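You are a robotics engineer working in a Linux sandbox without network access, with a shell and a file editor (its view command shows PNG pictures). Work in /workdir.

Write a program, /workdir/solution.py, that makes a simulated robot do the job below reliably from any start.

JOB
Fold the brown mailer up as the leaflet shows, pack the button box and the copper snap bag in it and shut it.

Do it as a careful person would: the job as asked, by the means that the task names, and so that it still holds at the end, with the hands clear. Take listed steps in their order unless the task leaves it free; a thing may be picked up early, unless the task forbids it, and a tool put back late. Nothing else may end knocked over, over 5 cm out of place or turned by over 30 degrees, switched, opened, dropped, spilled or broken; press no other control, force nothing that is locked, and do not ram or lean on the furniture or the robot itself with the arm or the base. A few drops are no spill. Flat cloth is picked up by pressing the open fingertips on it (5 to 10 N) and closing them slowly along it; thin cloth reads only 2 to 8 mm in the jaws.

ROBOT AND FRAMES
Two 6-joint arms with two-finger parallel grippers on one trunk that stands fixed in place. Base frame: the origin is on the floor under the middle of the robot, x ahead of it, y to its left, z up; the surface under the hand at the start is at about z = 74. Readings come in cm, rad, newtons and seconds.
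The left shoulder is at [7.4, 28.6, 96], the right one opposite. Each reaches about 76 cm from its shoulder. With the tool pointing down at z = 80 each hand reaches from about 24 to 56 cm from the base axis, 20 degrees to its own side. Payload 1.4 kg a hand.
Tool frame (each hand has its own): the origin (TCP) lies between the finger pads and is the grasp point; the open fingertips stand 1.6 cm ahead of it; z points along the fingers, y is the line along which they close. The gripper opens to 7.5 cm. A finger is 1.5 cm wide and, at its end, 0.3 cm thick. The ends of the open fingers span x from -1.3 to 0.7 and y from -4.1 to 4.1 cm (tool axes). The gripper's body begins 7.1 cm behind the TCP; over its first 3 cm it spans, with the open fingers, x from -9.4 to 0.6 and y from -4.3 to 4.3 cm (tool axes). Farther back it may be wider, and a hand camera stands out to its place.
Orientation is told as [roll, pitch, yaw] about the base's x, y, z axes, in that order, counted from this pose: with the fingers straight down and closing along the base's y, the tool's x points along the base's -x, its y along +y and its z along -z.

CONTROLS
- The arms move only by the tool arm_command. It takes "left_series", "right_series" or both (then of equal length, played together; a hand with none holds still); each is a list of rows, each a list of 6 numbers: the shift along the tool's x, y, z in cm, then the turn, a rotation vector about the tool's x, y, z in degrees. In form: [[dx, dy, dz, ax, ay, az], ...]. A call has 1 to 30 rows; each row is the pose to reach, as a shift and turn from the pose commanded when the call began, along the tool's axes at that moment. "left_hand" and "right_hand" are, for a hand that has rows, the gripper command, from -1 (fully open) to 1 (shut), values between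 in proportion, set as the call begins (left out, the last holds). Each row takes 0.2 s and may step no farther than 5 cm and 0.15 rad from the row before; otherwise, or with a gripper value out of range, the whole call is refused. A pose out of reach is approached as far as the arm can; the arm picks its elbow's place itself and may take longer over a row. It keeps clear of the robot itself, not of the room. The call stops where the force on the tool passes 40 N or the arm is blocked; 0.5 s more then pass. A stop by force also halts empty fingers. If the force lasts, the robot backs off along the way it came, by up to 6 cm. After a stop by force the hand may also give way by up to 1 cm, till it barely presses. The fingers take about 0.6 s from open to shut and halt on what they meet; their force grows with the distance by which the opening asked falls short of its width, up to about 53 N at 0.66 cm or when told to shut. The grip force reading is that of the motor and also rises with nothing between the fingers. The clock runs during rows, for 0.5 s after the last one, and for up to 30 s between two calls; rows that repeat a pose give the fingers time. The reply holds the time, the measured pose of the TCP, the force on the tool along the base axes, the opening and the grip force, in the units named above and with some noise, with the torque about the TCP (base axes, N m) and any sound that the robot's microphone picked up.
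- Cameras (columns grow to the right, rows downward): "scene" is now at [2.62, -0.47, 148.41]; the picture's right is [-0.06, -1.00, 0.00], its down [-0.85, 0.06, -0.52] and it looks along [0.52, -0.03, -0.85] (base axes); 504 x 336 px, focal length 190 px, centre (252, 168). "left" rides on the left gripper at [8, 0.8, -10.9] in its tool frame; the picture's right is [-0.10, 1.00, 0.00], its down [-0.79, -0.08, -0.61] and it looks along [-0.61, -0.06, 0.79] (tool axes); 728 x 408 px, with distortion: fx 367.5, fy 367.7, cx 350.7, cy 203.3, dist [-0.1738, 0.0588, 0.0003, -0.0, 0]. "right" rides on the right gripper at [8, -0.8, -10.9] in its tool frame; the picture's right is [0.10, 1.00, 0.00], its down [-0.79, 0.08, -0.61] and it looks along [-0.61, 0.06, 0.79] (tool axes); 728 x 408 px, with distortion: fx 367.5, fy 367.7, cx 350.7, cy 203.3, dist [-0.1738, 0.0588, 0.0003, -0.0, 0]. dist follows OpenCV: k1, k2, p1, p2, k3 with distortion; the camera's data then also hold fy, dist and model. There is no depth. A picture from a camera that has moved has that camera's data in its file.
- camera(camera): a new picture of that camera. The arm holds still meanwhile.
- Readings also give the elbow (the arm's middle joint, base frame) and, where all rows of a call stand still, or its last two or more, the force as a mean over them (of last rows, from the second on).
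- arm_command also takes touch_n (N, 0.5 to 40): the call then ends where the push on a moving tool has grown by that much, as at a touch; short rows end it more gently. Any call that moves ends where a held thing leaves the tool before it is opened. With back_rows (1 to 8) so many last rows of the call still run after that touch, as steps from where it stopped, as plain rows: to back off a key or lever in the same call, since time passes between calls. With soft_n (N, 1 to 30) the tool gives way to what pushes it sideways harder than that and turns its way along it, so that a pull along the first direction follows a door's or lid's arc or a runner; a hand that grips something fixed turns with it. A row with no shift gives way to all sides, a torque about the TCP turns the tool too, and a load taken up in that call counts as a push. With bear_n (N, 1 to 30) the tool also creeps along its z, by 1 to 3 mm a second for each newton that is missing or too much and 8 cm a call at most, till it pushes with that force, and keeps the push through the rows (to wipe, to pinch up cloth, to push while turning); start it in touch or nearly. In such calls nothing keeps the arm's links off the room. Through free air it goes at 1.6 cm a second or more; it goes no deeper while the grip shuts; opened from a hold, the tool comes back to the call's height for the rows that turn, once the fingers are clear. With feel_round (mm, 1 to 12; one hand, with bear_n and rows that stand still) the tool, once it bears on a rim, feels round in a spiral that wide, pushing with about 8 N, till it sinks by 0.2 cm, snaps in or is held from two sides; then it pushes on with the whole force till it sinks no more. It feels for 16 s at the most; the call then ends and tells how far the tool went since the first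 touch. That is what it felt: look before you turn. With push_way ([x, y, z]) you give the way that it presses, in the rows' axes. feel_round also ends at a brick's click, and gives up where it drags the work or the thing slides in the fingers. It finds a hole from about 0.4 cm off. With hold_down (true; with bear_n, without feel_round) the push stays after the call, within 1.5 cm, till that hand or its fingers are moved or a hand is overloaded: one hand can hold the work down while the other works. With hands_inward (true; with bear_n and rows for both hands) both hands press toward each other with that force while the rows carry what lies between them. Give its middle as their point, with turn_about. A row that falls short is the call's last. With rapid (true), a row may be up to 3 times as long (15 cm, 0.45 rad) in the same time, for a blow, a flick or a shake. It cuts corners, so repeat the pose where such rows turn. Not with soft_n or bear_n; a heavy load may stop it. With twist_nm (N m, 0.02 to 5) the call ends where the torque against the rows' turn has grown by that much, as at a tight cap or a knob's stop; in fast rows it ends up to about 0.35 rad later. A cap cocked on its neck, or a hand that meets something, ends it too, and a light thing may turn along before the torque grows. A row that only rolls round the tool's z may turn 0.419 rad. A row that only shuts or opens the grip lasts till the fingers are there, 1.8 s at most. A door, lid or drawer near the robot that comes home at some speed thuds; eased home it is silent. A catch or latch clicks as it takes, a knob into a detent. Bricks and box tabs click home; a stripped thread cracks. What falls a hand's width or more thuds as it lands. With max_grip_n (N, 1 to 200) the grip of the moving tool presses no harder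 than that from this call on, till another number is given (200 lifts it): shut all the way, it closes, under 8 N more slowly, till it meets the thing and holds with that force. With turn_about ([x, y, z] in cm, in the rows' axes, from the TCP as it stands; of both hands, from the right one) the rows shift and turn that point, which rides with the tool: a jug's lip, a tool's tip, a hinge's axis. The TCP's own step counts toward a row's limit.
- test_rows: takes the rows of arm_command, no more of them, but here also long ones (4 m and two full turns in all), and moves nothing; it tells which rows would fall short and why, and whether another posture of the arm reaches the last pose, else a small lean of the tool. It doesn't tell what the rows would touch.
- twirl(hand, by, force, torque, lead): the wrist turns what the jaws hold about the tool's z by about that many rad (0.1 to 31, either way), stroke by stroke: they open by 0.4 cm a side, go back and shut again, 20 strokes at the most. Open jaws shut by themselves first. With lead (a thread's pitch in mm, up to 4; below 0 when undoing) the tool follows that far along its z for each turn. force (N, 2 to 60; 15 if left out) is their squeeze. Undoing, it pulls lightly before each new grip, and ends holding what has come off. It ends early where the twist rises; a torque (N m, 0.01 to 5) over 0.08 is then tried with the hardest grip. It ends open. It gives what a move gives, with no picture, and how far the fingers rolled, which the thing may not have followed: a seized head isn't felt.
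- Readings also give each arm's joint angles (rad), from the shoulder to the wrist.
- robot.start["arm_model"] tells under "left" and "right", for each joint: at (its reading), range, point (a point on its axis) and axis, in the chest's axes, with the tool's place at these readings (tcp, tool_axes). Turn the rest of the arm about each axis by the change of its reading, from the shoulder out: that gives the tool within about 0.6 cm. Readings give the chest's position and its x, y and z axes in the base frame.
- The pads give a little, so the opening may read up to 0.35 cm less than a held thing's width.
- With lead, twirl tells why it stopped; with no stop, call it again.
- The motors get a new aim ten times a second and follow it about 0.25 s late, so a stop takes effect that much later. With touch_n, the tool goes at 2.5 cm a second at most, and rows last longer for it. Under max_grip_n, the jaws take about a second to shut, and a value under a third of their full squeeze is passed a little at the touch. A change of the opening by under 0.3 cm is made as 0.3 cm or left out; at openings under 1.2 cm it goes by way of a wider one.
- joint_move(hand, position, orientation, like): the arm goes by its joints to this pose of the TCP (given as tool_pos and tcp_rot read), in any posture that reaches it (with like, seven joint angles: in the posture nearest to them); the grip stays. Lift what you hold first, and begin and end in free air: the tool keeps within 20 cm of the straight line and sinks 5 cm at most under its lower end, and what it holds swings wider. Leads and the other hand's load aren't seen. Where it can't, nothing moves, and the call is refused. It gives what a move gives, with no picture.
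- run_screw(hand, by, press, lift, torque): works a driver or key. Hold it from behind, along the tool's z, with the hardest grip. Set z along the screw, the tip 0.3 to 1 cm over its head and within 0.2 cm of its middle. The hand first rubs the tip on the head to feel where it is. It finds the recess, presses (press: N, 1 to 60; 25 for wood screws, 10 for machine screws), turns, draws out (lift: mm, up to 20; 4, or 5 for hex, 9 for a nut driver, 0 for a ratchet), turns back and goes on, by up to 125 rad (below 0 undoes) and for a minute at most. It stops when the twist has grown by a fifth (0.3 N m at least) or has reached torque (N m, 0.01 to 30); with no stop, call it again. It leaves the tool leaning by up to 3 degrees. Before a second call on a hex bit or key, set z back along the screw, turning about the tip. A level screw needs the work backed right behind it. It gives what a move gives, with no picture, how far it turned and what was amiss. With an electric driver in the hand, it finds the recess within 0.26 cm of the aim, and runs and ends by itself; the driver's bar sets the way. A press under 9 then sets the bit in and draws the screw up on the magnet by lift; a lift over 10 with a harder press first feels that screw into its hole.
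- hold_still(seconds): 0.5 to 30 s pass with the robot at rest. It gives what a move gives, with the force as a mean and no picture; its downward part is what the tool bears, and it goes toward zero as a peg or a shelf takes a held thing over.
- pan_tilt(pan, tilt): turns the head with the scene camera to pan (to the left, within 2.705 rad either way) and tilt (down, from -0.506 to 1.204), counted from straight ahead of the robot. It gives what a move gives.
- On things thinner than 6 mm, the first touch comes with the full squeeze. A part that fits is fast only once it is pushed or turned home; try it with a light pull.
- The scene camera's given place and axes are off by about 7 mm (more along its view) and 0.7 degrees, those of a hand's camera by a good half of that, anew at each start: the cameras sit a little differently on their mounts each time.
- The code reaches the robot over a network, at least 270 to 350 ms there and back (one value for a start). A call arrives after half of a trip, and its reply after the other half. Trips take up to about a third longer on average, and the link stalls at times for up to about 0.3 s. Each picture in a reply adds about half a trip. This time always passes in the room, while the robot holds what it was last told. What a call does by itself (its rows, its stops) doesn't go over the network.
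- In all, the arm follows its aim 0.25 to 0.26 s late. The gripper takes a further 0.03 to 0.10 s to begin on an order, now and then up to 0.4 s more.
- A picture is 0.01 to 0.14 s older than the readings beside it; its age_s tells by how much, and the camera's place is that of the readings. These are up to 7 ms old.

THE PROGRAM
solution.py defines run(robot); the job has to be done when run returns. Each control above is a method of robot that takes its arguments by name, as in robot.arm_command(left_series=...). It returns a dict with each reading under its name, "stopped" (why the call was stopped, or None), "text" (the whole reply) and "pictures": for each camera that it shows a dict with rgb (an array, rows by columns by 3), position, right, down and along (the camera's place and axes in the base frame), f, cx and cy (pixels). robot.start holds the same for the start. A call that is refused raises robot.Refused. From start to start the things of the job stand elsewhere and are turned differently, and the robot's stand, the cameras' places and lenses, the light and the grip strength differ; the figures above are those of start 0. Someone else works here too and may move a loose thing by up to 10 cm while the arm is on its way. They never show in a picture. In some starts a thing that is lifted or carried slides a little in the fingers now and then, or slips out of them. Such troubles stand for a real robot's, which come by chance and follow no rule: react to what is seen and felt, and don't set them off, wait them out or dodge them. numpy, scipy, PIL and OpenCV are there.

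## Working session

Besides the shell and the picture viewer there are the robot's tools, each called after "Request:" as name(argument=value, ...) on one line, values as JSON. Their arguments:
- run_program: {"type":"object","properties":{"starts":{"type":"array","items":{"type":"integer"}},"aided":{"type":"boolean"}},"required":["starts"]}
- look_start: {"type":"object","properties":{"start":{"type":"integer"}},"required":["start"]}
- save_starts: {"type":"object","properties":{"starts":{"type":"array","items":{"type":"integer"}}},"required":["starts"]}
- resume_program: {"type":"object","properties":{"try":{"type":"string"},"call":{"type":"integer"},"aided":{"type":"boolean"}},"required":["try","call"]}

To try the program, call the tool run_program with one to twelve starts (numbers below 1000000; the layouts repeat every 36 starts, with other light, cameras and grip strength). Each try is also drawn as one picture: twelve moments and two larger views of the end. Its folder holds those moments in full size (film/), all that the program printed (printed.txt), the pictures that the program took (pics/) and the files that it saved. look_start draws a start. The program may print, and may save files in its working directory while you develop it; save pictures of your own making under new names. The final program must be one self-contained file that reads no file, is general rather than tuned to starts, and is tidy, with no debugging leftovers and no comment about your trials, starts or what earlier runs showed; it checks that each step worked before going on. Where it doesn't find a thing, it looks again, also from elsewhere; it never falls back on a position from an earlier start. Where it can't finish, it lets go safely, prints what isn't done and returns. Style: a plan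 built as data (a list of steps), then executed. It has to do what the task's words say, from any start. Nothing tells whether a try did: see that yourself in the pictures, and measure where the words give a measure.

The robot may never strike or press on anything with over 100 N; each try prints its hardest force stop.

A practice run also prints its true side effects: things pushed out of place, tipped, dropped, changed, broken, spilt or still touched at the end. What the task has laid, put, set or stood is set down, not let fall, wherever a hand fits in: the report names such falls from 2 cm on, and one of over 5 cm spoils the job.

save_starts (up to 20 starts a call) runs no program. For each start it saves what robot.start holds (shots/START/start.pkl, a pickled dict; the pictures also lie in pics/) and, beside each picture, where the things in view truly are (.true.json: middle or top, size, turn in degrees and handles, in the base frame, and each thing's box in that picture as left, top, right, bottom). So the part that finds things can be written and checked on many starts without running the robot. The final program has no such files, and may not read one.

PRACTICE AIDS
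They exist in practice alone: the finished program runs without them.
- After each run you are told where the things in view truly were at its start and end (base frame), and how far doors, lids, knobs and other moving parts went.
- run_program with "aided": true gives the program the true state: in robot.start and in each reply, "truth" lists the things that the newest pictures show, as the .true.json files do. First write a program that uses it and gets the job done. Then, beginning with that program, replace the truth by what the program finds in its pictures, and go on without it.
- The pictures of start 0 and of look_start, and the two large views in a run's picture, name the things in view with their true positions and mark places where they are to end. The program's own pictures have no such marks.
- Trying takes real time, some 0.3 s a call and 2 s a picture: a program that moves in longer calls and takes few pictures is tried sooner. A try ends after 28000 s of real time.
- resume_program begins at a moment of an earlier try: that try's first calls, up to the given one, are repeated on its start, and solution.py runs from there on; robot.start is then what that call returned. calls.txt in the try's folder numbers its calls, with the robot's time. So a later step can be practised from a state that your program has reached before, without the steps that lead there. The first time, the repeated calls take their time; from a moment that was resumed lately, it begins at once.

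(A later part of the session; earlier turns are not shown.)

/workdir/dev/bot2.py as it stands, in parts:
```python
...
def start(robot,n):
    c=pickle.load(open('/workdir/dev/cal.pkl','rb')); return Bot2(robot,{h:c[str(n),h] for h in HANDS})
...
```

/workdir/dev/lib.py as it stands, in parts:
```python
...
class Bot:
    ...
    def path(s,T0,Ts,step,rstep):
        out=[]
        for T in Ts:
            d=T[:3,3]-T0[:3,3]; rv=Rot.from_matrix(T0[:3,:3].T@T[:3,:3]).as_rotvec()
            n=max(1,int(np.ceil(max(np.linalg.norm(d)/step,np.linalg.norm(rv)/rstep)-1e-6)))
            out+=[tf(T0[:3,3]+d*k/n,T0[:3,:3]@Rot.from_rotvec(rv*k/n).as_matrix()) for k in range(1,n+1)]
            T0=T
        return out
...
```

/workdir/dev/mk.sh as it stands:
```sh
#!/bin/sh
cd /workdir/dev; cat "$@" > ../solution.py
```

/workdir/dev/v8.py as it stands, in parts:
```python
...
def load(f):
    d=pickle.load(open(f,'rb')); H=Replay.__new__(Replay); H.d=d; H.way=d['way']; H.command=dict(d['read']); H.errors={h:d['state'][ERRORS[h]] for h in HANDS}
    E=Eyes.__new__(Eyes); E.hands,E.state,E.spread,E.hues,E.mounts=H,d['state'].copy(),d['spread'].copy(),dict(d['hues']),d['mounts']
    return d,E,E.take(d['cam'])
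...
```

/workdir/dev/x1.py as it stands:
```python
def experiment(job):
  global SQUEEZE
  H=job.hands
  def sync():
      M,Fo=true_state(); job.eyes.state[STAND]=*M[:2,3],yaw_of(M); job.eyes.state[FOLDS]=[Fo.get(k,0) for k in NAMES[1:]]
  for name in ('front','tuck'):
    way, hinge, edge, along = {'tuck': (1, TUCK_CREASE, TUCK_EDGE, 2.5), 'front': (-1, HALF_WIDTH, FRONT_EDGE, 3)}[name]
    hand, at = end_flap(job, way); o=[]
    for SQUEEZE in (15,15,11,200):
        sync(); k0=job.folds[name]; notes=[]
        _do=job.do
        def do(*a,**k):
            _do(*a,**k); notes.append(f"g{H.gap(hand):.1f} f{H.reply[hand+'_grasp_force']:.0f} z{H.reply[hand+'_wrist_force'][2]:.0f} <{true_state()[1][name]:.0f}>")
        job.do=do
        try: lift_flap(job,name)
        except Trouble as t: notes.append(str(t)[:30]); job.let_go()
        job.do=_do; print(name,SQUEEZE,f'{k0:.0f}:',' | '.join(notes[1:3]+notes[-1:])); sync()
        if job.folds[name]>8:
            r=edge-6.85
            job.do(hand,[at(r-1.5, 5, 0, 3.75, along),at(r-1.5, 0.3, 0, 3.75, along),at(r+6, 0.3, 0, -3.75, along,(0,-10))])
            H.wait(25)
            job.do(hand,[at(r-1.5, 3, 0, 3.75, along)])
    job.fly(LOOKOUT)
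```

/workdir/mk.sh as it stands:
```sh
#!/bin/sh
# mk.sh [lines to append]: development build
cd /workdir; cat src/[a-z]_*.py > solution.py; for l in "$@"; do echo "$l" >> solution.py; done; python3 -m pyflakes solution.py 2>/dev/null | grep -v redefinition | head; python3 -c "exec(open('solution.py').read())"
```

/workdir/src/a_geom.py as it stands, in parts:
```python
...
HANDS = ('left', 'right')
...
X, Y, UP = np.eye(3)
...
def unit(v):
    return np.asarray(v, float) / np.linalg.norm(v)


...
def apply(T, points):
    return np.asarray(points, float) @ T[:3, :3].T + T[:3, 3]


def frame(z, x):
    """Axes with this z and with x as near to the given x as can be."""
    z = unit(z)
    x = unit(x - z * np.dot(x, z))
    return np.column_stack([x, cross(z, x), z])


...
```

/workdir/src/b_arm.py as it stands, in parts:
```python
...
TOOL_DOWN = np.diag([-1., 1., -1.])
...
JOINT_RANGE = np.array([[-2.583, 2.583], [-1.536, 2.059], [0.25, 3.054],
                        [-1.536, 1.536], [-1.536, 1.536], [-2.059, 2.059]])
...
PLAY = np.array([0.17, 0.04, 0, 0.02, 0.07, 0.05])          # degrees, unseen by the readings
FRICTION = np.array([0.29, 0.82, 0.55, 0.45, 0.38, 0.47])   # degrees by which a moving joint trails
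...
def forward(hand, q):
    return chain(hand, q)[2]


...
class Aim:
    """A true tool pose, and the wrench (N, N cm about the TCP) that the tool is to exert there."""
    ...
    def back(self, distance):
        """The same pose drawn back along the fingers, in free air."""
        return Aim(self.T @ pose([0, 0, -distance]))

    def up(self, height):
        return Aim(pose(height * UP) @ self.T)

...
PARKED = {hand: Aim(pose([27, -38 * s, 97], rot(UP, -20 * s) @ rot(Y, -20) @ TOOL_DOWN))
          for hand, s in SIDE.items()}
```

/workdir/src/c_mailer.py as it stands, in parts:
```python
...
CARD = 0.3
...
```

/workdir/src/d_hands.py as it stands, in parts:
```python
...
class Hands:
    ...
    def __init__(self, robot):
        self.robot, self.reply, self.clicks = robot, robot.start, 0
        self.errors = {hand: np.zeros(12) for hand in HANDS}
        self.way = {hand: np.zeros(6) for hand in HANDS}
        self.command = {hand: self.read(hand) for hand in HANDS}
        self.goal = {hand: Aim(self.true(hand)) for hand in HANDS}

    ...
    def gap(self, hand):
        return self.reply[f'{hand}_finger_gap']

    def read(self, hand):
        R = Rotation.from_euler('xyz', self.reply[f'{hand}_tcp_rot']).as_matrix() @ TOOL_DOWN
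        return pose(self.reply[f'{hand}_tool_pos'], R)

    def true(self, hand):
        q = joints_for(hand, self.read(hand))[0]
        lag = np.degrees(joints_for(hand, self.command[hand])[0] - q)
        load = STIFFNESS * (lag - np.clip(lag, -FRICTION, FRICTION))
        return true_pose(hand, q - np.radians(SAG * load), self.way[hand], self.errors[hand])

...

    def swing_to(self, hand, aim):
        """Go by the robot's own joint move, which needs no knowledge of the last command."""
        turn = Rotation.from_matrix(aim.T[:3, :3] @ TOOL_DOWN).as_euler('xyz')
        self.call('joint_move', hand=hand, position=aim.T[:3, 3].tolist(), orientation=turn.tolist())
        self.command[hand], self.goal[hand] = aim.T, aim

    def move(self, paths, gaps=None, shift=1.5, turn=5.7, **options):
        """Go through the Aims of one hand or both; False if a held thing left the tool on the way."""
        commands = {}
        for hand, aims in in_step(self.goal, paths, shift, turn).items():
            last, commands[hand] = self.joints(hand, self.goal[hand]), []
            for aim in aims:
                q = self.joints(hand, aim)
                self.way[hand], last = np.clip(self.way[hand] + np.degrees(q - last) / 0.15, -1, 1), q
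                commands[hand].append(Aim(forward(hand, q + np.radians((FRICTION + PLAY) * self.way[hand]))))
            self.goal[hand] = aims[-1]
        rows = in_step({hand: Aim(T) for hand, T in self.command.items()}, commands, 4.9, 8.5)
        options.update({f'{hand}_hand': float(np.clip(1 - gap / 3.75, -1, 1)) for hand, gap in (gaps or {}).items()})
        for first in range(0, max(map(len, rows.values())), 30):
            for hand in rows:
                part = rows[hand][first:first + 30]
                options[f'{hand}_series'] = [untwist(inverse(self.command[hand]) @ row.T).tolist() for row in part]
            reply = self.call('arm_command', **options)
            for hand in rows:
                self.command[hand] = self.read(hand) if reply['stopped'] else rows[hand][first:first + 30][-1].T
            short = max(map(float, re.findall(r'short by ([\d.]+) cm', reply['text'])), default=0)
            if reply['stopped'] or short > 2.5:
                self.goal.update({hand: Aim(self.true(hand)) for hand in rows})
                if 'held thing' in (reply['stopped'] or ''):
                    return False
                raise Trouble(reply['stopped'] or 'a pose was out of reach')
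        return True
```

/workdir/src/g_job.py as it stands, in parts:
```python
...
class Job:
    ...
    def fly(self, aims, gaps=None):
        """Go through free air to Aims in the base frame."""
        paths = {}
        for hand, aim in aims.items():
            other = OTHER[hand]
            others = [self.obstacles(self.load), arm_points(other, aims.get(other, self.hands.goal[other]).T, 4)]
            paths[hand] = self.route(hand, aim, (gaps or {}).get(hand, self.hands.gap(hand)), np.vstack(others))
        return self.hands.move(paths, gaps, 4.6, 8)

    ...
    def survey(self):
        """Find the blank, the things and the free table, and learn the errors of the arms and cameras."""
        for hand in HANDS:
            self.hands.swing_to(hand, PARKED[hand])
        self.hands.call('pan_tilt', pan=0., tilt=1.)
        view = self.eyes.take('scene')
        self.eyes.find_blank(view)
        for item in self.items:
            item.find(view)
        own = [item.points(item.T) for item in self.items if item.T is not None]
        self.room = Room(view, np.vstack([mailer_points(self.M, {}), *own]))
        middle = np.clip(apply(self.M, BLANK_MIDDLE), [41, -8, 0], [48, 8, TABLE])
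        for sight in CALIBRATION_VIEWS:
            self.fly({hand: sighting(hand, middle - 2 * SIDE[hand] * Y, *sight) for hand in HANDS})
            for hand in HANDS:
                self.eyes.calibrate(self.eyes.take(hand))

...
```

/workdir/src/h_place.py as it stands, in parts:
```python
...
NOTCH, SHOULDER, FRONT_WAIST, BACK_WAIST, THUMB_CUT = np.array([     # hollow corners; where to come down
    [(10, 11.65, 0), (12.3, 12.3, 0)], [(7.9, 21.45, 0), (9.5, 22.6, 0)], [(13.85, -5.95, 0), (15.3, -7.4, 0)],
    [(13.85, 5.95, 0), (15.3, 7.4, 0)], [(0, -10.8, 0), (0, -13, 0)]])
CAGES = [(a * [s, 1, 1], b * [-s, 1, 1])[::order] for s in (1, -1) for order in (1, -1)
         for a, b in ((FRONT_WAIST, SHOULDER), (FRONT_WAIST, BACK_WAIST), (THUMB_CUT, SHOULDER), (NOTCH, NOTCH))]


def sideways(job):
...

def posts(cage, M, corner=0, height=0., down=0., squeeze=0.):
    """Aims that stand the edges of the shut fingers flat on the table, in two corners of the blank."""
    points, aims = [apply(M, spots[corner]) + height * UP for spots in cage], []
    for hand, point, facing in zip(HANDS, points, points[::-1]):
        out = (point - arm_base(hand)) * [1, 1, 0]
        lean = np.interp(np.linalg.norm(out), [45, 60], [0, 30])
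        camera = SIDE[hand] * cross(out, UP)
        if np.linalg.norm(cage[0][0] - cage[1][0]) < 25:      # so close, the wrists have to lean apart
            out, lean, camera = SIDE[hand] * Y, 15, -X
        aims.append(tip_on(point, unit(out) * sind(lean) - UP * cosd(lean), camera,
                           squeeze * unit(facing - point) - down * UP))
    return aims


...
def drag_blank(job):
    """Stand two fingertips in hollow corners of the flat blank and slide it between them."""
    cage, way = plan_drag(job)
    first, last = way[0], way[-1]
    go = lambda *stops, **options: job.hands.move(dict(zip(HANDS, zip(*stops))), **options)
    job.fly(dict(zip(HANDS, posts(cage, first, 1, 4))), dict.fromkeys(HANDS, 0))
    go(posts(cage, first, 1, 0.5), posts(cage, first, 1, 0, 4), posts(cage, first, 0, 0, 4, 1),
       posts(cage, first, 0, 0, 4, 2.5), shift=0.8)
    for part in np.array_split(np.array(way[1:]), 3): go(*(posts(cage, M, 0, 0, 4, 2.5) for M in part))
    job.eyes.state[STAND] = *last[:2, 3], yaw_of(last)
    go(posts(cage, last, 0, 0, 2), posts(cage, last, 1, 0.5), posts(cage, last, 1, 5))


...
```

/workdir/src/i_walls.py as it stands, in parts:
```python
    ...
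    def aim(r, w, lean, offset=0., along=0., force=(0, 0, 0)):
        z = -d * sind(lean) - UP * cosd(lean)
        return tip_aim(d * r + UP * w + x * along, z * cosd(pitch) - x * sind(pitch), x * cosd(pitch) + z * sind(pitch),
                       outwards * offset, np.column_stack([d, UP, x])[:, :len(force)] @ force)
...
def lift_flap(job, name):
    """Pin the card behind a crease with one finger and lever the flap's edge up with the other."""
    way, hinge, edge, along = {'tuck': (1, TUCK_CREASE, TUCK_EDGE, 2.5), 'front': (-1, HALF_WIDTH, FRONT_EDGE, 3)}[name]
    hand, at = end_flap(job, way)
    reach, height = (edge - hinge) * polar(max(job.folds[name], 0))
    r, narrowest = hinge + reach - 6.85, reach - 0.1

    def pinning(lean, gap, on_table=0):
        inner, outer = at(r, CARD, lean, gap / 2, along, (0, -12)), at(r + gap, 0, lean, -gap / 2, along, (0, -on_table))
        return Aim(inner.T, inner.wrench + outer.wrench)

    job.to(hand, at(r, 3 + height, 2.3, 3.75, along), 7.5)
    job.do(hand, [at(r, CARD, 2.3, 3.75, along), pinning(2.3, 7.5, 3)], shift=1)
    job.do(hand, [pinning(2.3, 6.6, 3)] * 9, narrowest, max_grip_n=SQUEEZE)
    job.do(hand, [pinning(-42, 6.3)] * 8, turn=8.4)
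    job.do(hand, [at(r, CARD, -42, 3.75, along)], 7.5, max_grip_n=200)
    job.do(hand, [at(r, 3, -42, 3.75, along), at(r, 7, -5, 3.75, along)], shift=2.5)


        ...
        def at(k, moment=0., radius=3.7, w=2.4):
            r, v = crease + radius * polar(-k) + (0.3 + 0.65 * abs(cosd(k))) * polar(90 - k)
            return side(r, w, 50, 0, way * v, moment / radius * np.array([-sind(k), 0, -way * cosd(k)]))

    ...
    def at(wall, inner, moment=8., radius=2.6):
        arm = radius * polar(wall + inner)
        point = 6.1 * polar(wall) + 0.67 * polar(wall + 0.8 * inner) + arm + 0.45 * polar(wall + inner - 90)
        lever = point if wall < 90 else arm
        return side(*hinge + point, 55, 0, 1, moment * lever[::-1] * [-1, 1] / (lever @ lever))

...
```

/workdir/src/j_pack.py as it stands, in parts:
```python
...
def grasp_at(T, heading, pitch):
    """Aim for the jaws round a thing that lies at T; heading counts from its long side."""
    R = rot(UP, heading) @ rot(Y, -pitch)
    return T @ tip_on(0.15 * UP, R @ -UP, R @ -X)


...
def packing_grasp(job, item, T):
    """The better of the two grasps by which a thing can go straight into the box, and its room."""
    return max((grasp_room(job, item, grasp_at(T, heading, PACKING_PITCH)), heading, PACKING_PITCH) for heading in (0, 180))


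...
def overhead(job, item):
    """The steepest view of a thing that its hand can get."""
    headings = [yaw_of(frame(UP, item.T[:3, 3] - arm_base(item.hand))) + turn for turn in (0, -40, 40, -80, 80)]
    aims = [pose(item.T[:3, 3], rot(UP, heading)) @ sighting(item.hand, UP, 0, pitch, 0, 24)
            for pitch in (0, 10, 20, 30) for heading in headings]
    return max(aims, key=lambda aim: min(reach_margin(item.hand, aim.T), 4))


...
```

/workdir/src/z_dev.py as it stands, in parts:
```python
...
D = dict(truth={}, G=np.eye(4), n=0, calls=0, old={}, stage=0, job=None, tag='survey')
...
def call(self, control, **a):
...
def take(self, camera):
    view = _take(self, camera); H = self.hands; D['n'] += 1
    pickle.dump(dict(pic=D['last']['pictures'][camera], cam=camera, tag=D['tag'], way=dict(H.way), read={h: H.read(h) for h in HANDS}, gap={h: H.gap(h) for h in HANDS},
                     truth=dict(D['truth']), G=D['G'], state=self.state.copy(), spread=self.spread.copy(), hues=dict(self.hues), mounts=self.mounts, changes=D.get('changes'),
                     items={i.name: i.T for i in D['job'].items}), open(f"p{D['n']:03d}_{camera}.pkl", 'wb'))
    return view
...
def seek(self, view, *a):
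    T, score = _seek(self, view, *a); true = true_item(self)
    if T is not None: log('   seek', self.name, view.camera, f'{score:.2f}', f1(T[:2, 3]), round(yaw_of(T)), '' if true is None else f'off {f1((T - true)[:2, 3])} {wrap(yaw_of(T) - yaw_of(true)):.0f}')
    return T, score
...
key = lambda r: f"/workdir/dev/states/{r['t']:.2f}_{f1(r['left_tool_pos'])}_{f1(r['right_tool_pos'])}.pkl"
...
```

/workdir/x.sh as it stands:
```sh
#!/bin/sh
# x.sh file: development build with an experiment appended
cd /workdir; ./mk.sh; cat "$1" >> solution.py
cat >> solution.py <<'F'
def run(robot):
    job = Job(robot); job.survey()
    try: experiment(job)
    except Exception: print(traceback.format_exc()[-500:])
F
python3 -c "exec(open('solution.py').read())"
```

```bash
cd /workdir && sed -n 1,200p runs/080_start31/log.txt | cut -c1-120 | sed -n '1,12p;27,62p'
```

```text
58 122 r11 -2.0,-8.4,1.3 g7.5 F5 | M=38.2,-3.2,2.0 box=45.7,-37.6,74.9,166.0 bag=41.1,45.2,74.9,131.0 
59 124 r7 -2.9,-8.1,-0.1 g7.5 F19 |  
60 127 r9 -3.2,-7.8,0.2 g6.8 F18 | M=38.2,-3.3,2.0 
61 131 r13 -3.6,-8.4,4.1 g6.0 F15 | fr=13 M=38.2,-3.1,2.0 
62 132 r3 -3.3,-8.1,3.7 g7.5 F9 | M=38.1,-3.2,2.0 
63 135 r9 -2.1,-6.6,7.5 g7.5 F7 |  
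64 138 r8 -2.8,-6.3,-0.2 g7.5 F14 | fr=0 Lou=1 
65 164 hold_still |  
66 165 r4 -3.2,-6.9,3.3 g7.5 F3 | fr=7 
67 166 r1 -2.9,-8.0,3.5 g7.5 F5 |  
68 169 r8 -3.0,-8.2,-0.2 g7.5 F19 |  
69 172 r9 -3.3,-7.8,0.2 g6.7 F18 | M=38.1,-3.4,2.0 
84 254 r4 -3.2,-6.9,3.3 g7.5 F1 | fr=8 Rou=0 M=38.0,-3.0,2.0 
85 255 r1 -3.0,-8.1,3.7 g7.5 F5 |  
86 258 r8 -3.1,-8.3,-0.1 g7.5 F19 |  
87 260 r9 -3.3,-8.2,0.3 g6.0 F19 | fr=10 Lou=0 M=38.1,-3.2,2.0 
88 264 r13 -3.7,-8.8,4.1 g5.9 F12 | fr=53 
89 265 r3 -3.5,-8.2,3.7 g7.5 F7 | fr=25 
90 267 r9 -2.8,-7.4,4.7 g7.5 F5 |   short by 0.8 cm
91 269 r8 -3.3,-11.4,2.5 g7.4 F23 | fr=21 M=37.6,-4.8,4.0 
92 295 hold_still | M=37.7,-5.1,5.0 
93 297 r4 -3.3,-11.2,4.3 g7.5 F6 | M=37.8,-4.7,5.0 
94 300 l12 -5.7,21.9,27.0 g0.0 F1 r12 -7.9,-3.5,25.6 g7.5 F1 | M=37.7,-4.6,5.0 
95 303 l11 -1.6,24.2,1.5 g7.5 F2 |  
96 306 l7 -2.7,23.9,-0.3 g7.4 F18 |  
97 308 l9 -3.0,23.5,-0.1 g6.3 F16 | tu=1 M=37.7,-4.4,5.0 
98 310 l13 -3.0,24.2,2.3 g5.7 F14 | tu=8 M=37.8,-4.5,5.0  short by 0.8 cm
99 312 l3 -2.8,24.9,2.6 g7.5 F5 | M=37.7,-4.4,5.0 
100 315 l9 -1.6,24.7,7.3 g7.5 F3 |  
101 316 l3 -2.3,25.0,2.6 g7.5 F3 |  
102 319 l8 -2.6,25.3,0.1 g7.4 F30 |  
103 321 l9 -2.8,26.2,0.0 g5.4 F24 | tu=7 M=37.7,-4.3,5.0 
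104 325 l13 -2.9,26.4,2.6 g5.3 F14 | li=-2 tu=1 M=37.6,-4.9,5.0 
105 326 l3 -2.8,25.5,2.9 g7.5 F1 | li=-1 tu=6 M=37.9,-5.4,6.0 
106 329 l9 -1.6,24.7,7.2 g7.5 F4 |  
107 331 l3 -2.2,25.2,2.9 g7.5 F2 |  
108 333 l8 -2.4,25.3,0.2 g7.4 F27 |  
109 336 l9 -2.6,26.2,0.1 g5.5 F24 |  
110 339 l13 -2.7,26.6,2.5 g5.4 F15 | li=-2 tu=1 M=37.8,-5.9,6.0 
111 341 l3 -2.6,25.5,2.9 g7.5 F2 | li=-1 tu=6 M=37.9,-6.5,6.0 
112 344 l9 -1.4,25.1,7.4 g7.5 F2 |  
113 345 l3 -2.0,25.2,3.1 g7.5 F3 |  
114 348 l8 -2.4,25.4,0.4 g7.4 F27 |  
115 350 l9 -2.5,26.3,0.2 g5.4 F24 |  
116 354 l13 -2.8,26.5,2.3 g5.4 F13 | li=-2 tu=1 M=37.8,-7.2,6.0 
117 356 l3 -2.5,25.8,2.9 g7.5 F7 | li=-1 tu=6 M=37.8,-7.5,7.0 
118 358 l9 -1.5,25.4,7.4 g7.5 F4 |  
119 362 l12 -2.8,33.4,26.8 g7.5 F2 r12 -5.7,2.0,24.4 g7.5 F0 |  
```

```bash
cd /workdir && grep -rh "short by" runs/0[0-6]*/printed.txt runs/0[0-6]*/*.txt 2>/dev/null | grep -v "^[0-9]* [0-9]* [lr][0-9]" | cut -c1-500 | sort | uniq -c | sort -rn | head -8; grep -c "short by" runs/077*/log.txt; grep -h "short by" runs/077*/log.txt | cut -c1-150
```

```text
      2 right hand out of reach, approached as far as the arm can: row 8 (row 8: joint 4 at its end (1 is at the shoulder); short by 0.9 cm and 0.035 rad)
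      2 left hand out of reach, approached as far as the arm can: row 4 (row 4: the arm can't take that pose from this posture; short by 2.7 cm and 0.035 rad)
      2 left hand out of reach, approached as far as the arm can: row 4 (row 4: joint 4 at its end (1 is at the shoulder); short by 0.6 cm and 0.017 rad)
      2 left hand out of reach, approached as far as the arm can: row 1 (row 1: joint 4 at its end (1 is at the shoulder); short by 0.7 cm and 0.087 rad)
      1 {'stopped': None, 'text': "right hand would fall short: row 23, 24, 25, 26, 27, 28, 29 (row 23: the arm would meet the robot's body; short by 1.1 cm and 0.0 rad; no clear posture reaches the last pose from here)", 'right hand would fall short': "row 23, 24, 25, 26, 27, 28, 29 (row 23: the arm would meet the robot's body; short by 1.1 cm and 0.0 rad; no clear posture reaches the last pose from here)", 'truth': [{'name': 'brown mailer', 'centre': [36.0, 1.3, 74.1], 'size': [17.6, 10.3, 0.3], 'yaw'
      1 > vert -2 82 row 23, 24, 25, 26, 27, 28, 29 (row 23: the arm would meet the robot's body; short by 1.1 cm and 0.0 rad; no c
      1 > vert -2 76 row 23, 24, 25, 26, 27, 28, 29 (row 23: the arm would meet the robot's body; short by 1.1 cm and 0.0 rad; no c
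      1 > vert -17 82 row 23, 24, 25, 26, 27, 28, 29 (row 23: the arm would meet the robot's body; short by 1.2 cm and 0.0 rad; no c
runs/077_start0/log.txt:1
runs/077_start19/log.txt:0
runs/077_start31/log.txt:1
runs/077_start7/log.txt:0
45 97 r7 -12.6,10.8,23.7 g7.5 F6 |   short by 0.5 cm
131 257 r7 -2.0,-7.3,3.3 g7.5 F5 |   short by 1.6 cm
```

```bash
cd /workdir && python3 - <<'E'
s=open('src/d_hands.py').read()
s=s.replace("""        self.robot, self.reply, self.clicks = robot, robot.start, 0
""","""        self.robot, self.reply, self.clicks, self.adrift = robot, robot.start, 0, set()
""")
s=s.replace('''    def swing_to(self, hand, aim):
        """Go by the robot's own joint move, which needs no knowledge of the last command."""
        turn = Rotation.from_matrix(aim.T[:3, :3] @ TOOL_DOWN).as_euler('xyz')
        self.call('joint_move', hand=hand, position=aim.T[:3, 3].tolist(), orientation=turn.tolist())
        self.command[hand], self.goal[hand] = aim.T, aim
''','''    def swing_to(self, hand, T):
        """Go by the robot's own joint move, which needs no knowledge of the last command."""
        turn = Rotation.from_matrix(T[:3, :3] @ TOOL_DOWN).as_euler('xyz')
        self.call('joint_move', hand=hand, position=T[:3, 3].tolist(), orientation=turn.tolist())
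        self.command[hand] = T
        self.goal[hand] = Aim(self.true(hand))
        self.adrift.discard(hand)
''')
s=s.replace("""                commands[hand].append(Aim(forward(hand, q + np.radians((FRICTION + PLAY) * self.way[hand]))))
""","""                q = np.clip(q + np.radians((FRICTION + PLAY) * self.way[hand]), *(JOINT_RANGE + [0.01, -0.01]).T)
                commands[hand].append(Aim(forward(hand, q)))
""")
s=s.replace("""            if reply['stopped'] or short > 2.5:
""","""            self.adrift |= {hand for hand in rows if f'{hand} hand out of reach' in reply['text']}
            if reply['stopped'] or short > 2.5:
""")
open('src/d_hands.py','w').write(s)
s=open('src/g_job.py').read()
s=s.replace("self.hands.swing_to(hand, PARKED[hand])","self.hands.swing_to(hand, PARKED[hand].T)")
s=s.replace('''        """Go through free air to Aims in the base frame."""
        paths = {}
''','''        """Go through free air to Aims in the base frame."""
        for hand in list(self.hands.adrift):
            self.hands.swing_to(hand, self.hands.read(hand))
        paths = {}
''')
open('src/g_job.py','w').write(s)
s=open('src/z_dev.py').read()
s=s.replace("re.findall(r'short by [\\d.]+ cm|click|thud', r['text'])","re.findall(r'row[\\d, ]* \\(row.*?short by [\\d.]+ cm|click|thud', r['text'])")
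open('src/z_dev.py','w').write(s)
E
sed -i 's/for SQUEEZE in (15,15,11,200)/for SQUEEZE in (200,200,15)/; s/if job.folds\[name\]>8:/if job.folds[name]>8 and SQUEEZE>15:/' dev/x1.py; ./x.sh dev/x1.py; grep -n "short by" src/z_dev.py | cut -c1-250
```

```text
37:        log(D['calls'], f"{self.reply['t']:.0f}", tips or control, '|', s, (r.get('stopped') or '')[:60], *re.findall(r'row[\d, ]* \(row.*?short by [\d.]+ cm|click|thud', r['text']))
```

Request:
resume_program(try="077_start31", call=57, aided=true)

```text
start 31: the program ran to its end; ended at 332 s after 50 calls; force stops 1, the hardest at 40 N; side effects: none; picture: runs/081_start31/film.png
truly, at the start (base frame, cm): brown mailer middle [46.1, 10.5, 74.1], turned 17.0 degrees; button box middle [44.4, -37.6, 74.9], turned -140.0 degrees; brown mailer inside top [46.0, 10.9, 74.3], turned 17.0 degrees; copper snap bag middle [41.7, 44.8, 74.9], turned 41.0 degrees; knurled mast rod middle [31.5, -51.0, 81.0], turned -90.0 degrees; plain mast rod middle [31.5, -56.5, 81.0], turned -90.0 degrees; teal thread cone middle [41.5, -49.2, 79.6], turned 120.0 degrees; peg block middle [31.5, -56.0, 75.2], turned -90.0 degrees; brown mailer left lid wing middle [31.8, 23.1, 74.1], turned to 0.0 degrees (shut 90.0, open 0.0); orange thread cone middle [41.5, -58.5, 79.6], turned -20.0 degrees; brown mailer left back ear middle [33.5, 15.0, 74.1], turned to 0.0 degrees (shut 90.0, open 0.0); black thumb nut middle [31.5, -61.5, 76.1], turned -90.0 degrees; brown mailer lid middle [41.3, 26.0, 74.1], turned to -0.0 degrees (shut 90.0, open 0.0); brown mailer tuck flap middle [39.1, 33.3, 74.1], turned to -0.0 degrees (shut 90.0, open 0.0); purple thread cone middle [51.0, -49.2, 79.6], turned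 50.0 degrees; brown mailer back wall middle [43.7, 18.3, 74.1], turned to -0.0 degrees (shut 90.0, open 0.0)
truly, at the end (base frame, cm): brown mailer middle [38.9, -3.5, 74.2], turned 1.0 degrees; button box middle [45.7, -38.0, 74.9], turned 166.0 degrees; brown mailer inside top [38.9, -3.1, 74.3], turned 1.0 degrees; copper snap bag middle [41.7, 44.8, 74.9], turned 41.0 degrees; brown mailer tuck flap middle [38.4, 20.3, 75.0], turned to 18.5 degrees (shut 90.0, open 0.0); brown mailer left front ear middle [28.3, -11.7, 74.6], turned to 0.0 degrees (shut 90.0, open 0.0); brown mailer left lid wing middle [28.7, 12.5, 74.2], turned to 0.5 degrees (shut 90.0, open 0.0); brown mailer front wall middle [39.1, -11.6, 74.7], turned to 9.6 degrees (shut 90.0, open 0.0); brown mailer lid middle [38.6, 12.7, 74.2], turned to 0.0 degrees (shut 90.0, open 0.0); brown mailer left back ear middle [28.0, 4.3, 74.2], turned to 0.2 degrees (shut 90.0, open 0.0); brown mailer left outer wall middle [27.0, -3.7, 74.2], turned to 0.0 degrees (shut 90.0, open 0.0); brown mailer back wall middle [38.8, 4.7, 74.2], turned to -0.1 degrees (shut 90.0, open 0.0); brown mailer left wall top middle [23.6, -3.8, 74.2], turned to -0.0 degrees (shut 90.0, open 0.0); brown mailer right lid wing middle [48.5, 13.0, 74.2], turned to 0.2 degrees (shut 90.0, open 0.0); brown mailer left inner wall middle [20.3, -3.9, 74.2], turned to -0.0 degrees (shut 90.0, open 0.0); brown mailer right front ear middle [49.8, -11.3, 74.6], turned to 0.2 degrees (shut 90.0, open 0.0)
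truly, parts that move: brown mailer left lid wing turns from 90 (shut) to 0 (open) degrees: 0 at the start, 0 to 0.5 on the way, 0.5 at the end; brown mailer left back ear turns from 90 (shut) to 0 (open) degrees: 0 at the start, 0 to 0.2 on the way, 0.2 at the end; brown mailer lid turns from 90 (shut) to 0 (open) degrees: -0 at the start, -0.3 to 0.1 on the way, 0 at the end; brown mailer tuck flap turns from 90 (shut) to 0 (open) degrees: -0 at the start, -0 to 19.5 on the way, 18.5 at the end; brown mailer back wall turns from 90 (shut) to 0 (open) degrees: -0 at the start, -0.1 to 0.1 on the way, -0.1 at the end; brown mailer left front ear turns from 90 (shut) to 0 (open) degrees: 0 at the start, 0 to 0 on the way, 0 at the end; brown mailer front wall turns from 90 (shut) to 0 (open) degrees: 0 at the start, 0 to 55.2 on the way, 9.6 at the end; brown mailer left outer wall turns from 90 (shut) to 0 (open) degrees: -0 at the start, -0 to 0.9 on the way, 0 at the end
front 200 0: g6.2 f14 z18 <1> | g5.8 f0 z13 <17> | g7.5 f0 z-0 <17>
front 200 8: g6.1 f11 z18 <8> | g5.9 f0 z14 <55> | g7.5 f0 z-1 <26>
front 15 9: stopped in row 4 (right hand): | stopped in row 4 (right hand):
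tuck 200 0: g5.7 f10 z16 <2> | g5.4 f0 z11 <10> | g7.5 f0 z-0 <10>
tuck 200 6: g5.6 f8 z16 <7> | g5.3 f0 z11 <20> | g7.5 f0 z-1 <20>
tuck 15 8: g6.6 f10 z15 <8> | g5.4 f0 z10 <18> | g7.5 f0 z0 <18>
```

```bash
cd /workdir && python3 - <<'E'
s=open('src/i_walls.py').read()
s=s.replace("""    job.do(hand, [pinning(2.3, 6.6, 3)] * 9, narrowest, max_grip_n=SQUEEZE)
    job.do(hand, [pinning(-42, 6.3)] * 8, turn=8.4)
    job.do(hand, [at(r, CARD, -42, 3.75, along)], 7.5, max_grip_n=200)
""","""    job.do(hand, [pinning(2.3, reach + 0.6, 3)] * 3, reach + 0.05, max_grip_n=200)
    job.do(hand, [pinning(-42, reach + 0.3)] * 5, reach - 0.45, turn=8.4)
    job.do(hand, [at(r, CARD, -42, 3.75, along)], 7.5)
""").replace("r, narrowest = hinge + reach - 6.85, reach - 0.1","r = hinge + reach - 6.85")
open('src/i_walls.py','w').write(s)
E
sed -i 's/for SQUEEZE in (200,200,15)/for SQUEEZE in (200,15)/' dev/x1.py; ./x.sh dev/x1.py
```

```text
(no output)
```

Request:
resume_program(try="077_start31", call=57, aided=true)

```text
start 31: the program ran to its end; ended at 207 s after 29 calls; force stops 1, the hardest at 40 N; side effects: none; picture: runs/082_start31/film.png
truly, at the start (base frame, cm): brown mailer middle [46.1, 10.5, 74.1], turned 17.0 degrees; button box middle [44.4, -37.6, 74.9], turned -140.0 degrees; brown mailer inside top [46.0, 10.9, 74.3], turned 17.0 degrees; copper snap bag middle [41.7, 44.8, 74.9], turned 41.0 degrees; knurled mast rod middle [31.5, -51.0, 81.0], turned -90.0 degrees; plain mast rod middle [31.5, -56.5, 81.0], turned -90.0 degrees; teal thread cone middle [41.5, -49.2, 79.6], turned 120.0 degrees; peg block middle [31.5, -56.0, 75.2], turned -90.0 degrees; brown mailer left lid wing middle [31.8, 23.1, 74.1], turned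 to 0.0 degrees (shut 90.0, open 0.0); orange thread cone middle [41.5, -58.5, 79.6], turned -20.0 degrees; brown mailer left back ear middle [33.5, 15.0, 74.1], turned to 0.0 degrees (shut 90.0, open 0.0); black thumb nut middle [31.5, -61.5, 76.1], turned -90.0 degrees; brown mailer lid middle [41.3, 26.0, 74.1], turned to -0.0 degrees (shut 90.0, open 0.0); brown mailer tuck flap middle [39.1, 33.3, 74.1], turned to -0.0 degrees (shut 90.0, open 0.0); purple thread cone middle [51.0, -49.2, 79.6], turned 50.0 degrees; brown mailer back wall middle [43.7, 18.3, 74.1], turned to -0.0 degrees (shut 90.0, open 0.0)
truly, at the end (base frame, cm): brown mailer middle [38.5, -3.4, 74.2], turned 2.0 degrees; button box middle [45.7, -38.0, 74.9], turned 166.0 degrees; brown mailer inside top [38.4, -3.0, 74.3], turned 2.0 degrees; copper snap bag middle [41.7, 44.8, 74.9], turned 41.0 degrees; brown mailer tuck flap middle [37.8, 20.3, 75.3], turned to 25.2 degrees (shut 90.0, open 0.0); brown mailer left front ear middle [27.9, -11.6, 74.9], turned to 0.0 degrees (shut 90.0, open 0.0); brown mailer left lid wing middle [28.1, 12.6, 74.2], turned to 0.5 degrees (shut 90.0, open 0.0); brown mailer front wall middle [38.7, -11.4, 75.0], turned to 15.5 degrees (shut 90.0, open 0.0); brown mailer lid middle [38.0, 12.9, 74.2], turned to 0.1 degrees (shut 90.0, open 0.0); brown mailer left back ear middle [27.5, 4.4, 74.2], turned to 0.2 degrees (shut 90.0, open 0.0); brown mailer back wall middle [38.2, 4.9, 74.2], turned to -0.3 degrees (shut 90.0, open 0.0); brown mailer left outer wall middle [26.6, -3.7, 74.2], turned to 0.0 degrees (shut 90.0, open 0.0); brown mailer left wall top middle [23.2, -3.8, 74.2], turned to -0.0 degrees (shut 90.0, open 0.0); brown mailer right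 lid wing middle [47.9, 13.2, 74.2], turned to 0.4 degrees (shut 90.0, open 0.0); brown mailer right front ear middle [49.4, -11.0, 74.9], turned to 0.3 degrees (shut 90.0, open 0.0); brown mailer left inner wall middle [19.9, -3.9, 74.2], turned to -0.1 degrees (shut 90.0, open 0.0)
truly, parts that move: brown mailer left lid wing turns from 90 (shut) to 0 (open) degrees: 0 at the start, 0 to 0.5 on the way, 0.5 at the end; brown mailer left back ear turns from 90 (shut) to 0 (open) degrees: 0 at the start, 0 to 0.2 on the way, 0.2 at the end; brown mailer lid turns from 90 (shut) to 0 (open) degrees: -0 at the start, -0 to 0.1 on the way, 0.1 at the end; brown mailer tuck flap turns from 90 (shut) to 0 (open) degrees: -0 at the start, -0 to 55.1 on the way, 25.2 at the end; brown mailer back wall turns from 90 (shut) to 0 (open) degrees: -0 at the start, -0.3 to 0.1 on the way, -0.3 at the end; brown mailer left front ear turns from 90 (shut) to 0 (open) degrees: 0 at the start, 0 to 0 on the way, 0 at the end; brown mailer front wall turns from 90 (shut) to 0 (open) degrees: 0 at the start, 0 to 15.6 on the way, 15.5 at the end; brown mailer left outer wall turns from 90 (shut) to 0 (open) degrees: -0 at the start, -0 to 0.6 on the way, 0 at the end
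front 200 0: stopped in row 2 (right hand): | stopped in row 2 (right hand):
front 15 0: g6.2 f9 z20 <1> | g5.5 f0 z13 <16> | g7.5 f0 z0 <16>
tuck 200 0: g5.8 f9 z19 <2> | g5.0 f0 z13 <14> | g7.5 f0 z-2 <14>
tuck 15 7: g5.8 f9 z19 <9> | g5.1 f2 z13 <55> | g7.5 f0 z-1 <25>
```

```bash
cd /workdir && python3 - <<'E'
s=open('src/i_walls.py').read()
s=s.replace("along, (0, -12)), at(r + gap","along, (0, -10)), at(r + gap").replace("pinning(2.3, 7.5, 3)], shift=1)","pinning(2.3, 7.5, 2)], shift=1)").replace("[pinning(2.3, reach + 0.6, 3)] * 3","[pinning(2.3, 7.5, 2)] * 3")
open('src/i_walls.py','w').write(s)
s=open('src/h_place.py').read()
s=s.replace("""CAGES = [(a * [s, 1, 1], b * [-s, 1, 1])[::order] for s in (1, -1) for order in (1, -1)
         for a, b in ((FRONT_WAIST, SHOULDER), (FRONT_WAIST, BACK_WAIST), (THUMB_CUT, SHOULDER), (NOTCH, NOTCH))]
""","""CAGES = [(a * [s, 1, 1], b * [-s, 1, 1])[::order]
         for a, b in ((FRONT_WAIST, SHOULDER), (FRONT_WAIST, BACK_WAIST), (NOTCH, NOTCH), (THUMB_CUT, SHOULDER))
         for s in (1, -1) for order in (1, -1)]
""")
s=s.replace('''def posts(cage, M, corner=0, height=0., down=0., squeeze=0.):
    """Aims that stand the edges of the shut fingers flat on the table, in two corners of the blank."""
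    points, aims = [apply(M, spots[corner]) + height * UP for spots in cage], []
    for hand, point, facing in zip(HANDS, points, points[::-1]):
''','''def posts(cage, M, corner=0, height=0., down=0., squeeze=0., before=None):
    """Aims that stand the edges of the shut fingers flat on the table, in two corners of the blank.

    When they come sliding from the pose before, they also push against the table's friction.
    """
    points, aims = [apply(M, spots[corner]) + height * UP for spots in cage], []
    for hand, spots, point, facing in zip(HANDS, cage, points, points[::-1]):
        slide = 0 * UP if before is None else point - apply(before, spots[corner])
''')
s=s.replace("""                           squeeze * unit(facing - point) - down * UP))""","""                           squeeze * unit(facing - point) + down * (0.6 * slide / (np.linalg.norm(slide) + 0.1) - UP)))""")
s=s.replace("""posts(cage, first, 0, 0, 4, 1),
       posts(cage, first, 0, 0, 4, 2.5), shift=0.8)
    for part in np.array_split(np.array(way[1:]), 3): go(*(posts(cage, M, 0, 0, 4, 2.5) for M in part))
""","""posts(cage, first, 0, 0, 4, 2),
       posts(cage, first, 0, 0, 4, 4), shift=0.8)
    go(*(posts(cage, M, 0, 0, 4, 2.5, before) for before, M in zip(way, way[1:])))
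""")
open('src/h_place.py','w').write(s)
E
cat > dev/x2.py <<'E'
def experiment(job):
    item=job.items[1]; hand=item.hand; hands=job.hands
    job.fly({hand: overhead(job, item)}, {hand: 7.5})
    item.T, score = item.seek(job.eyes.take(hand), item.T[:3, 3], 5, 6)
    room, heading, pitch = packing_grasp(job, item, item.T)
    grasp = grasp_at(item.T, heading, pitch)
    job.fly({hand: grasp.back(7)})
    hands.move({hand: [grasp.back(4), grasp]}, shift=1.2)
    for g in (4.5,4,3.5,3,2.5,2):
        hands.move({hand: [grasp] * 3}, {hand: g})
        o=[g,hands.gap(hand),hands.reply[hand+'_grasp_force']]
        ok=hands.move({hand: [grasp.up(3)]}); job.eyes.take(hand)
        o+=[ok,hands.gap(hand),hands.reply[hand+'_grasp_force'],D['truth'][item.name]['centre'],D['truth'][item.name].get('corners')]
        hands.move({hand: [grasp]})
        print(*o)
E
./x.sh dev/x2.py
```

```text
(no output)
```

Request:
resume_program(try="077_start7", call=293, aided=true)

```text
start 7: the program crashed; ended at 611 s after 0 calls; force stops 0; side effects: none; picture: runs/083_start7/film.png
truly, at the start (base frame, cm): brown mailer middle [39.3, 2.5, 74.1], turned -97.0 degrees; button box middle [40.6, -31.0, 74.9], turned -57.0 degrees; brown mailer inside top [39.7, 2.4, 74.3], turned -97.0 degrees; copper snap bag middle [45.5, 36.6, 74.9], turned 73.0 degrees; brown mailer right front ear middle [30.0, -7.2, 74.1], turned to -0.0 degrees (shut 90.0, open 0.0); brown mailer front wall middle [31.2, 3.5, 74.1], turned to 0.0 degrees (shut 90.0, open 0.0); brown mailer right outer wall middle [37.9, -9.3, 74.1], turned to -0.0 degrees (shut 90.0, open 0.0); brown mailer left front ear middle [32.7, 14.2, 74.1], turned to -0.0 degrees (shut 90.0, open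 0.0); brown mailer right wall top middle [37.4, -12.7, 74.1], turned to -0.0 degrees (shut 90.0, open 0.0); brown mailer right inner wall middle [37.0, -16.0, 74.1], turned to -0.0 degrees (shut 90.0, open 0.0); brown mailer left outer wall middle [40.8, 14.3, 74.1], turned to -0.0 degrees (shut 90.0, open 0.0); brown mailer left wall top middle [41.3, 17.7, 74.1], turned to -0.0 degrees (shut 90.0, open 0.0); brown mailer left inner wall middle [41.7, 20.9, 74.1], turned to -0.0 degrees (shut 90.0, open 0.0); brown mailer right back ear middle [46.0, -9.2, 74.1], turned to 0.0 degrees (shut 90.0, open 0.0); brown mailer left back ear middle [48.7, 12.1, 74.1], turned to 0.0 degrees (shut 90.0, open 0.0); brown mailer back wall middle [47.5, 1.5, 74.1], turned to -0.0 degrees (shut 90.0, open 0.0)
truly, at the end (base frame, cm): brown mailer middle [42.8, -1.3, 74.1], turned -88.0 degrees; button box middle [43.3, -3.6, 75.2], turned -2.0 degrees; brown mailer inside top [43.2, -1.3, 74.3], turned -88.0 degrees; copper snap bag middle [45.5, 36.6, 74.9], turned 73.0 degrees; brown mailer right lid wing middle [48.4, -11.1, 85.2], turned to 1.3 degrees (shut 90.0, open 0.0); brown mailer left lid wing middle [47.8, 8.8, 85.2], turned to 1.2 degrees (shut 90.0, open 0.0); brown mailer right wall top middle [43.0, -9.8, 80.3], turned to 90.0 degrees (shut 90.0, open 0.0); brown mailer tuck flap middle [47.8, -1.1, 92.8], turned to 15.1 degrees (shut 90.0, open 0.0); brown mailer left wall top middle [42.5, 7.2, 80.3], turned to 89.9 degrees (shut 90.0, open 0.0); brown mailer right front ear middle [40.1, -9.9, 77.0], turned to 89.4 degrees (shut 90.0, open 0.0); brown mailer left front ear middle [39.6, 7.1, 77.0], turned to 89.4 degrees (shut 90.0, open 0.0); brown mailer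 right outer wall middle [43.0, -10.1, 77.2], turned to 89.5 degrees (shut 90.0, open 0.0); brown mailer right inner wall middle [43.0, -9.4, 77.3], turned to 89.3 degrees (shut 90.0, open 0.0); brown mailer left outer wall middle [42.5, 7.6, 77.2], turned to 89.5 degrees (shut 90.0, open 0.0); brown mailer left inner wall middle [42.5, 6.8, 77.3], turned to 89.4 degrees (shut 90.0, open 0.0); brown mailer lid middle [48.2, -1.1, 85.2], turned to -1.5 degrees (shut 90.0, open 0.0)
truly, parts that move: brown mailer right front ear turns from 90 (shut) to 0 (open) degrees: -0 at the start, -28.9 to 145.5 on the way, 89.4 at the end; brown mailer front wall turns from 90 (shut) to 0 (open) degrees: 0 at the start, 0 to 148.9 on the way, 90.3 at the end; brown mailer right outer wall turns from 90 (shut) to 0 (open) degrees: -0 at the start, -0 to 90.4 on the way, 89.5 at the end; brown mailer left front ear turns from 90 (shut) to 0 (open) degrees: -0 at the start, -28.9 to 144.9 on the way, 89.4 at the end; brown mailer right wall top turns from 90 (shut) to 0 (open) degrees: -0 at the start, -0 to 91.2 on the way, 90 at the end; brown mailer right inner wall turns from 90 (shut) to 0 (open) degrees: -0 at the start, -0 to 119.1 on the way, 89.3 at the end; brown mailer left outer wall turns from 90 (shut) to 0 (open) degrees: -0 at the start, -0 to 90.4 on the way, 89.5 at the end; brown mailer left wall top turns from 90 (shut) to 0 (open) degrees: -0 at the start, -0 to 99.6 on the way, 89.9 at the end
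Traceback (most recent call last):
  File "solution.py", line 1719, in run
    job = Job(robot); job.survey()
                      ~~~~~~~~~~^^
  File "solution.py", line 1670, in survey
    S = pickle.load(open(key(start), 'rb')); vars(job.hands).update(S['H']); vars(job.eyes).update(S['E']); D.update(S['D']); D['skip'] = D['stage']; D['stage'] = 0
                    ~~~~^^^^^^^^^^^^^^^^^^
FileNotFoundError: [Errno 2] No such file or directory: '/workdir/dev/states/611.20_30.2,19.7,101.2_30.3,-19.9,101.4.pkl'
```

```bash
cd /workdir && ls dev/states | grep "^61[01]"; grep -n "^293\|^29[0-2]" runs/077_start7/calls.txt; ls dev/states | wc -l; cat runs/083_start7/calls.txt | tail -2
```

```text
611.20_30.2,19.7,101.2_30.4,-19.9,101.4.pkl
290:290 608.8 s camera
291:291 609.2 s camera
292:292 609.7 s camera
293:293 611.2 s hold_still
92
292 609.7 s camera
293 611.2 s hold_still
```

```bash
cd /workdir && python3 - <<'E'
s=open('src/z_dev.py').read()
s=s.replace("S = pickle.load(open(key(start), 'rb'))","S = pickle.load(open(max(__import__('glob').glob(f\"/workdir/dev/states/{start['t']:.2f}_*\"), key=os.path.getmtime), 'rb'))")
open('src/z_dev.py','w').write(s)
E
./x.sh dev/x2.py
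```

```text
(no output)
```

Request:
resume_program(try="077_start7", call=293, aided=true)

```text
start 7: the program ran to its end; ended at 647 s after 28 calls; force stops 0; side effects: order snaps is still touched; picture: runs/084_start7/film.png
truly, at the start (base frame, cm): brown mailer middle [39.3, 2.5, 74.1], turned -97.0 degrees; button box middle [40.6, -31.0, 74.9], turned -57.0 degrees; brown mailer inside top [39.7, 2.4, 74.3], turned -97.0 degrees; copper snap bag middle [45.5, 36.6, 74.9], turned 73.0 degrees; brown mailer right front ear middle [30.0, -7.2, 74.1], turned to -0.0 degrees (shut 90.0, open 0.0); brown mailer front wall middle [31.2, 3.5, 74.1], turned to 0.0 degrees (shut 90.0, open 0.0); brown mailer right outer wall middle [37.9, -9.3, 74.1], turned to -0.0 degrees (shut 90.0, open 0.0); brown mailer left front ear middle [32.7, 14.2, 74.1], turned to -0.0 degrees (shut 90.0, open 0.0); brown mailer right wall top middle [37.4, -12.7, 74.1], turned to -0.0 degrees (shut 90.0, open 0.0); brown mailer right inner wall middle [37.0, -16.0, 74.1], turned to -0.0 degrees (shut 90.0, open 0.0); brown mailer left outer wall middle [40.8, 14.3, 74.1], turned to -0.0 degrees (shut 90.0, open 0.0); brown mailer left wall top middle [41.3, 17.7, 74.1], turned to -0.0 degrees (shut 90.0, open 0.0); brown mailer left inner wall middle [41.7, 20.9, 74.1], turned to -0.0 degrees (shut 90.0, open 0.0); brown mailer right back ear middle [46.0, -9.2, 74.1], turned to 0.0 degrees (shut 90.0, open 0.0); brown mailer left back ear middle [48.7, 12.1, 74.1], turned to 0.0 degrees (shut 90.0, open 0.0); brown mailer back wall middle [47.5, 1.5, 74.1], turned to -0.0 degrees (shut 90.0, open 0.0)
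truly, at the end (base frame, cm): brown mailer middle [42.8, -1.3, 74.1], turned -88.0 degrees; button box middle [43.3, -3.6, 75.2], turned -2.0 degrees; brown mailer inside top [43.2, -1.3, 74.3], turned -88.0 degrees; copper snap bag middle [43.5, 37.0, 75.1]; brown mailer right lid wing middle [48.4, -11.1, 85.2], turned to 1.3 degrees (shut 90.0, open 0.0); brown mailer right wall top middle [43.0, -9.8, 80.3], turned to 90.0 degrees (shut 90.0, open 0.0); brown mailer tuck flap middle [47.8, -1.1, 92.8], turned to 15.1 degrees (shut 90.0, open 0.0); brown mailer right outer wall middle [43.0, -10.1, 77.2], turned to 89.5 degrees (shut 90.0, open 0.0); brown mailer left outer wall middle [42.5, 7.6, 77.2], turned to 89.5 degrees (shut 90.0, open 0.0); brown mailer right inner wall middle [43.0, -9.4, 77.3], turned to 89.3 degrees (shut 90.0, open 0.0); brown mailer left lid wing middle [47.8, 8.8, 85.2], turned to 1.2 degrees (shut 90.0, open 0.0); brown mailer left wall top middle [42.5, 7.2, 80.3], turned to 89.9 degrees (shut 90.0, open 0.0); brown mailer left inner wall middle [42.5, 6.8, 77.3], turned to 89.4 degrees (shut 90.0, open 0.0); brown mailer lid middle [48.2, -1.1, 85.2], turned to -1.5 degrees (shut 90.0, open 0.0); brown mailer front wall middle [37.6, -1.4, 77.2], turned to 90.3 degrees (shut 90.0, open 0.0); brown mailer back wall middle [47.9, -1.1, 77.2], turned to 89.2 degrees (shut 90.0, open 0.0)
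truly, parts that move: brown mailer right front ear turns from 90 (shut) to 0 (open) degrees: -0 at the start, -0 to -0 on the way, -0 at the end; brown mailer front wall turns from 90 (shut) to 0 (open) degrees: 0 at the start, 0 to 90.3 on the way, 90.3 at the end; brown mailer right outer wall turns from 90 (shut) to 0 (open) degrees: -0 at the start, -0 to 89.5 on the way, 89.5 at the end; brown mailer left front ear turns from 90 (shut) to 0 (open) degrees: -0 at the start, -0 to -0 on the way, -0 at the end; brown mailer right wall top turns from 90 (shut) to 0 (open) degrees: -0 at the start, -0 to 90 on the way, 90 at the end; brown mailer right inner wall turns from 90 (shut) to 0 (open) degrees: -0 at the start, -0 to 89.3 on the way, 89.3 at the end; brown mailer left outer wall turns from 90 (shut) to 0 (open) degrees: -0 at the start, -0 to 89.5 on the way, 89.5 at the end; brown mailer left wall top turns from 90 (shut) to 0 (open) degrees: -0 at the start, -0 to 89.9 on the way, 89.9 at the end
4.5 4.47 0.6 True 4.46 0.1 [43.8, 37.3, 74.7] [[47.1, 33.3, 75.1], [48.9, 38.5, 74.9], [40.6, 41.3, 74.6], [38.8, 36.0, 74.4]]
4 3.87 0.1 True 3.86 0.0 [43.8, 37.2, 74.7] [[46.9, 33.3, 74.7], [48.8, 38.5, 74.6], [40.5, 41.3, 74.6], [38.7, 36.0, 74.5]]
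3.5 3.37 0.1 True 3.35 0.1 [43.6, 37.2, 74.7] [[46.7, 33.1, 74.7], [48.7, 38.3, 74.6], [40.4, 41.3, 74.6], [38.6, 36.0, 74.4]]
3 2.87 0.6 True 2.86 0.1 [43.6, 37.1, 74.8] [[46.6, 33.1, 74.7], [48.6, 38.3, 74.5], [40.4, 41.3, 74.9], [38.5, 36.0, 74.7]]
2.5 2.47 0.4 True 2.44 0.0 [43.5, 37.1, 74.8] [[46.7, 33.1, 74.6], [48.5, 38.3, 74.7], [40.3, 41.1, 75.2], [38.5, 35.8, 74.9]]
2 1.87 1.0 True 1.85 0.1 [43.4, 37.0, 74.9] [[46.1, 32.7, 74.6], [48.4, 37.8, 74.7], [40.7, 41.4, 75.5], [38.3, 36.3, 75.2]]
```

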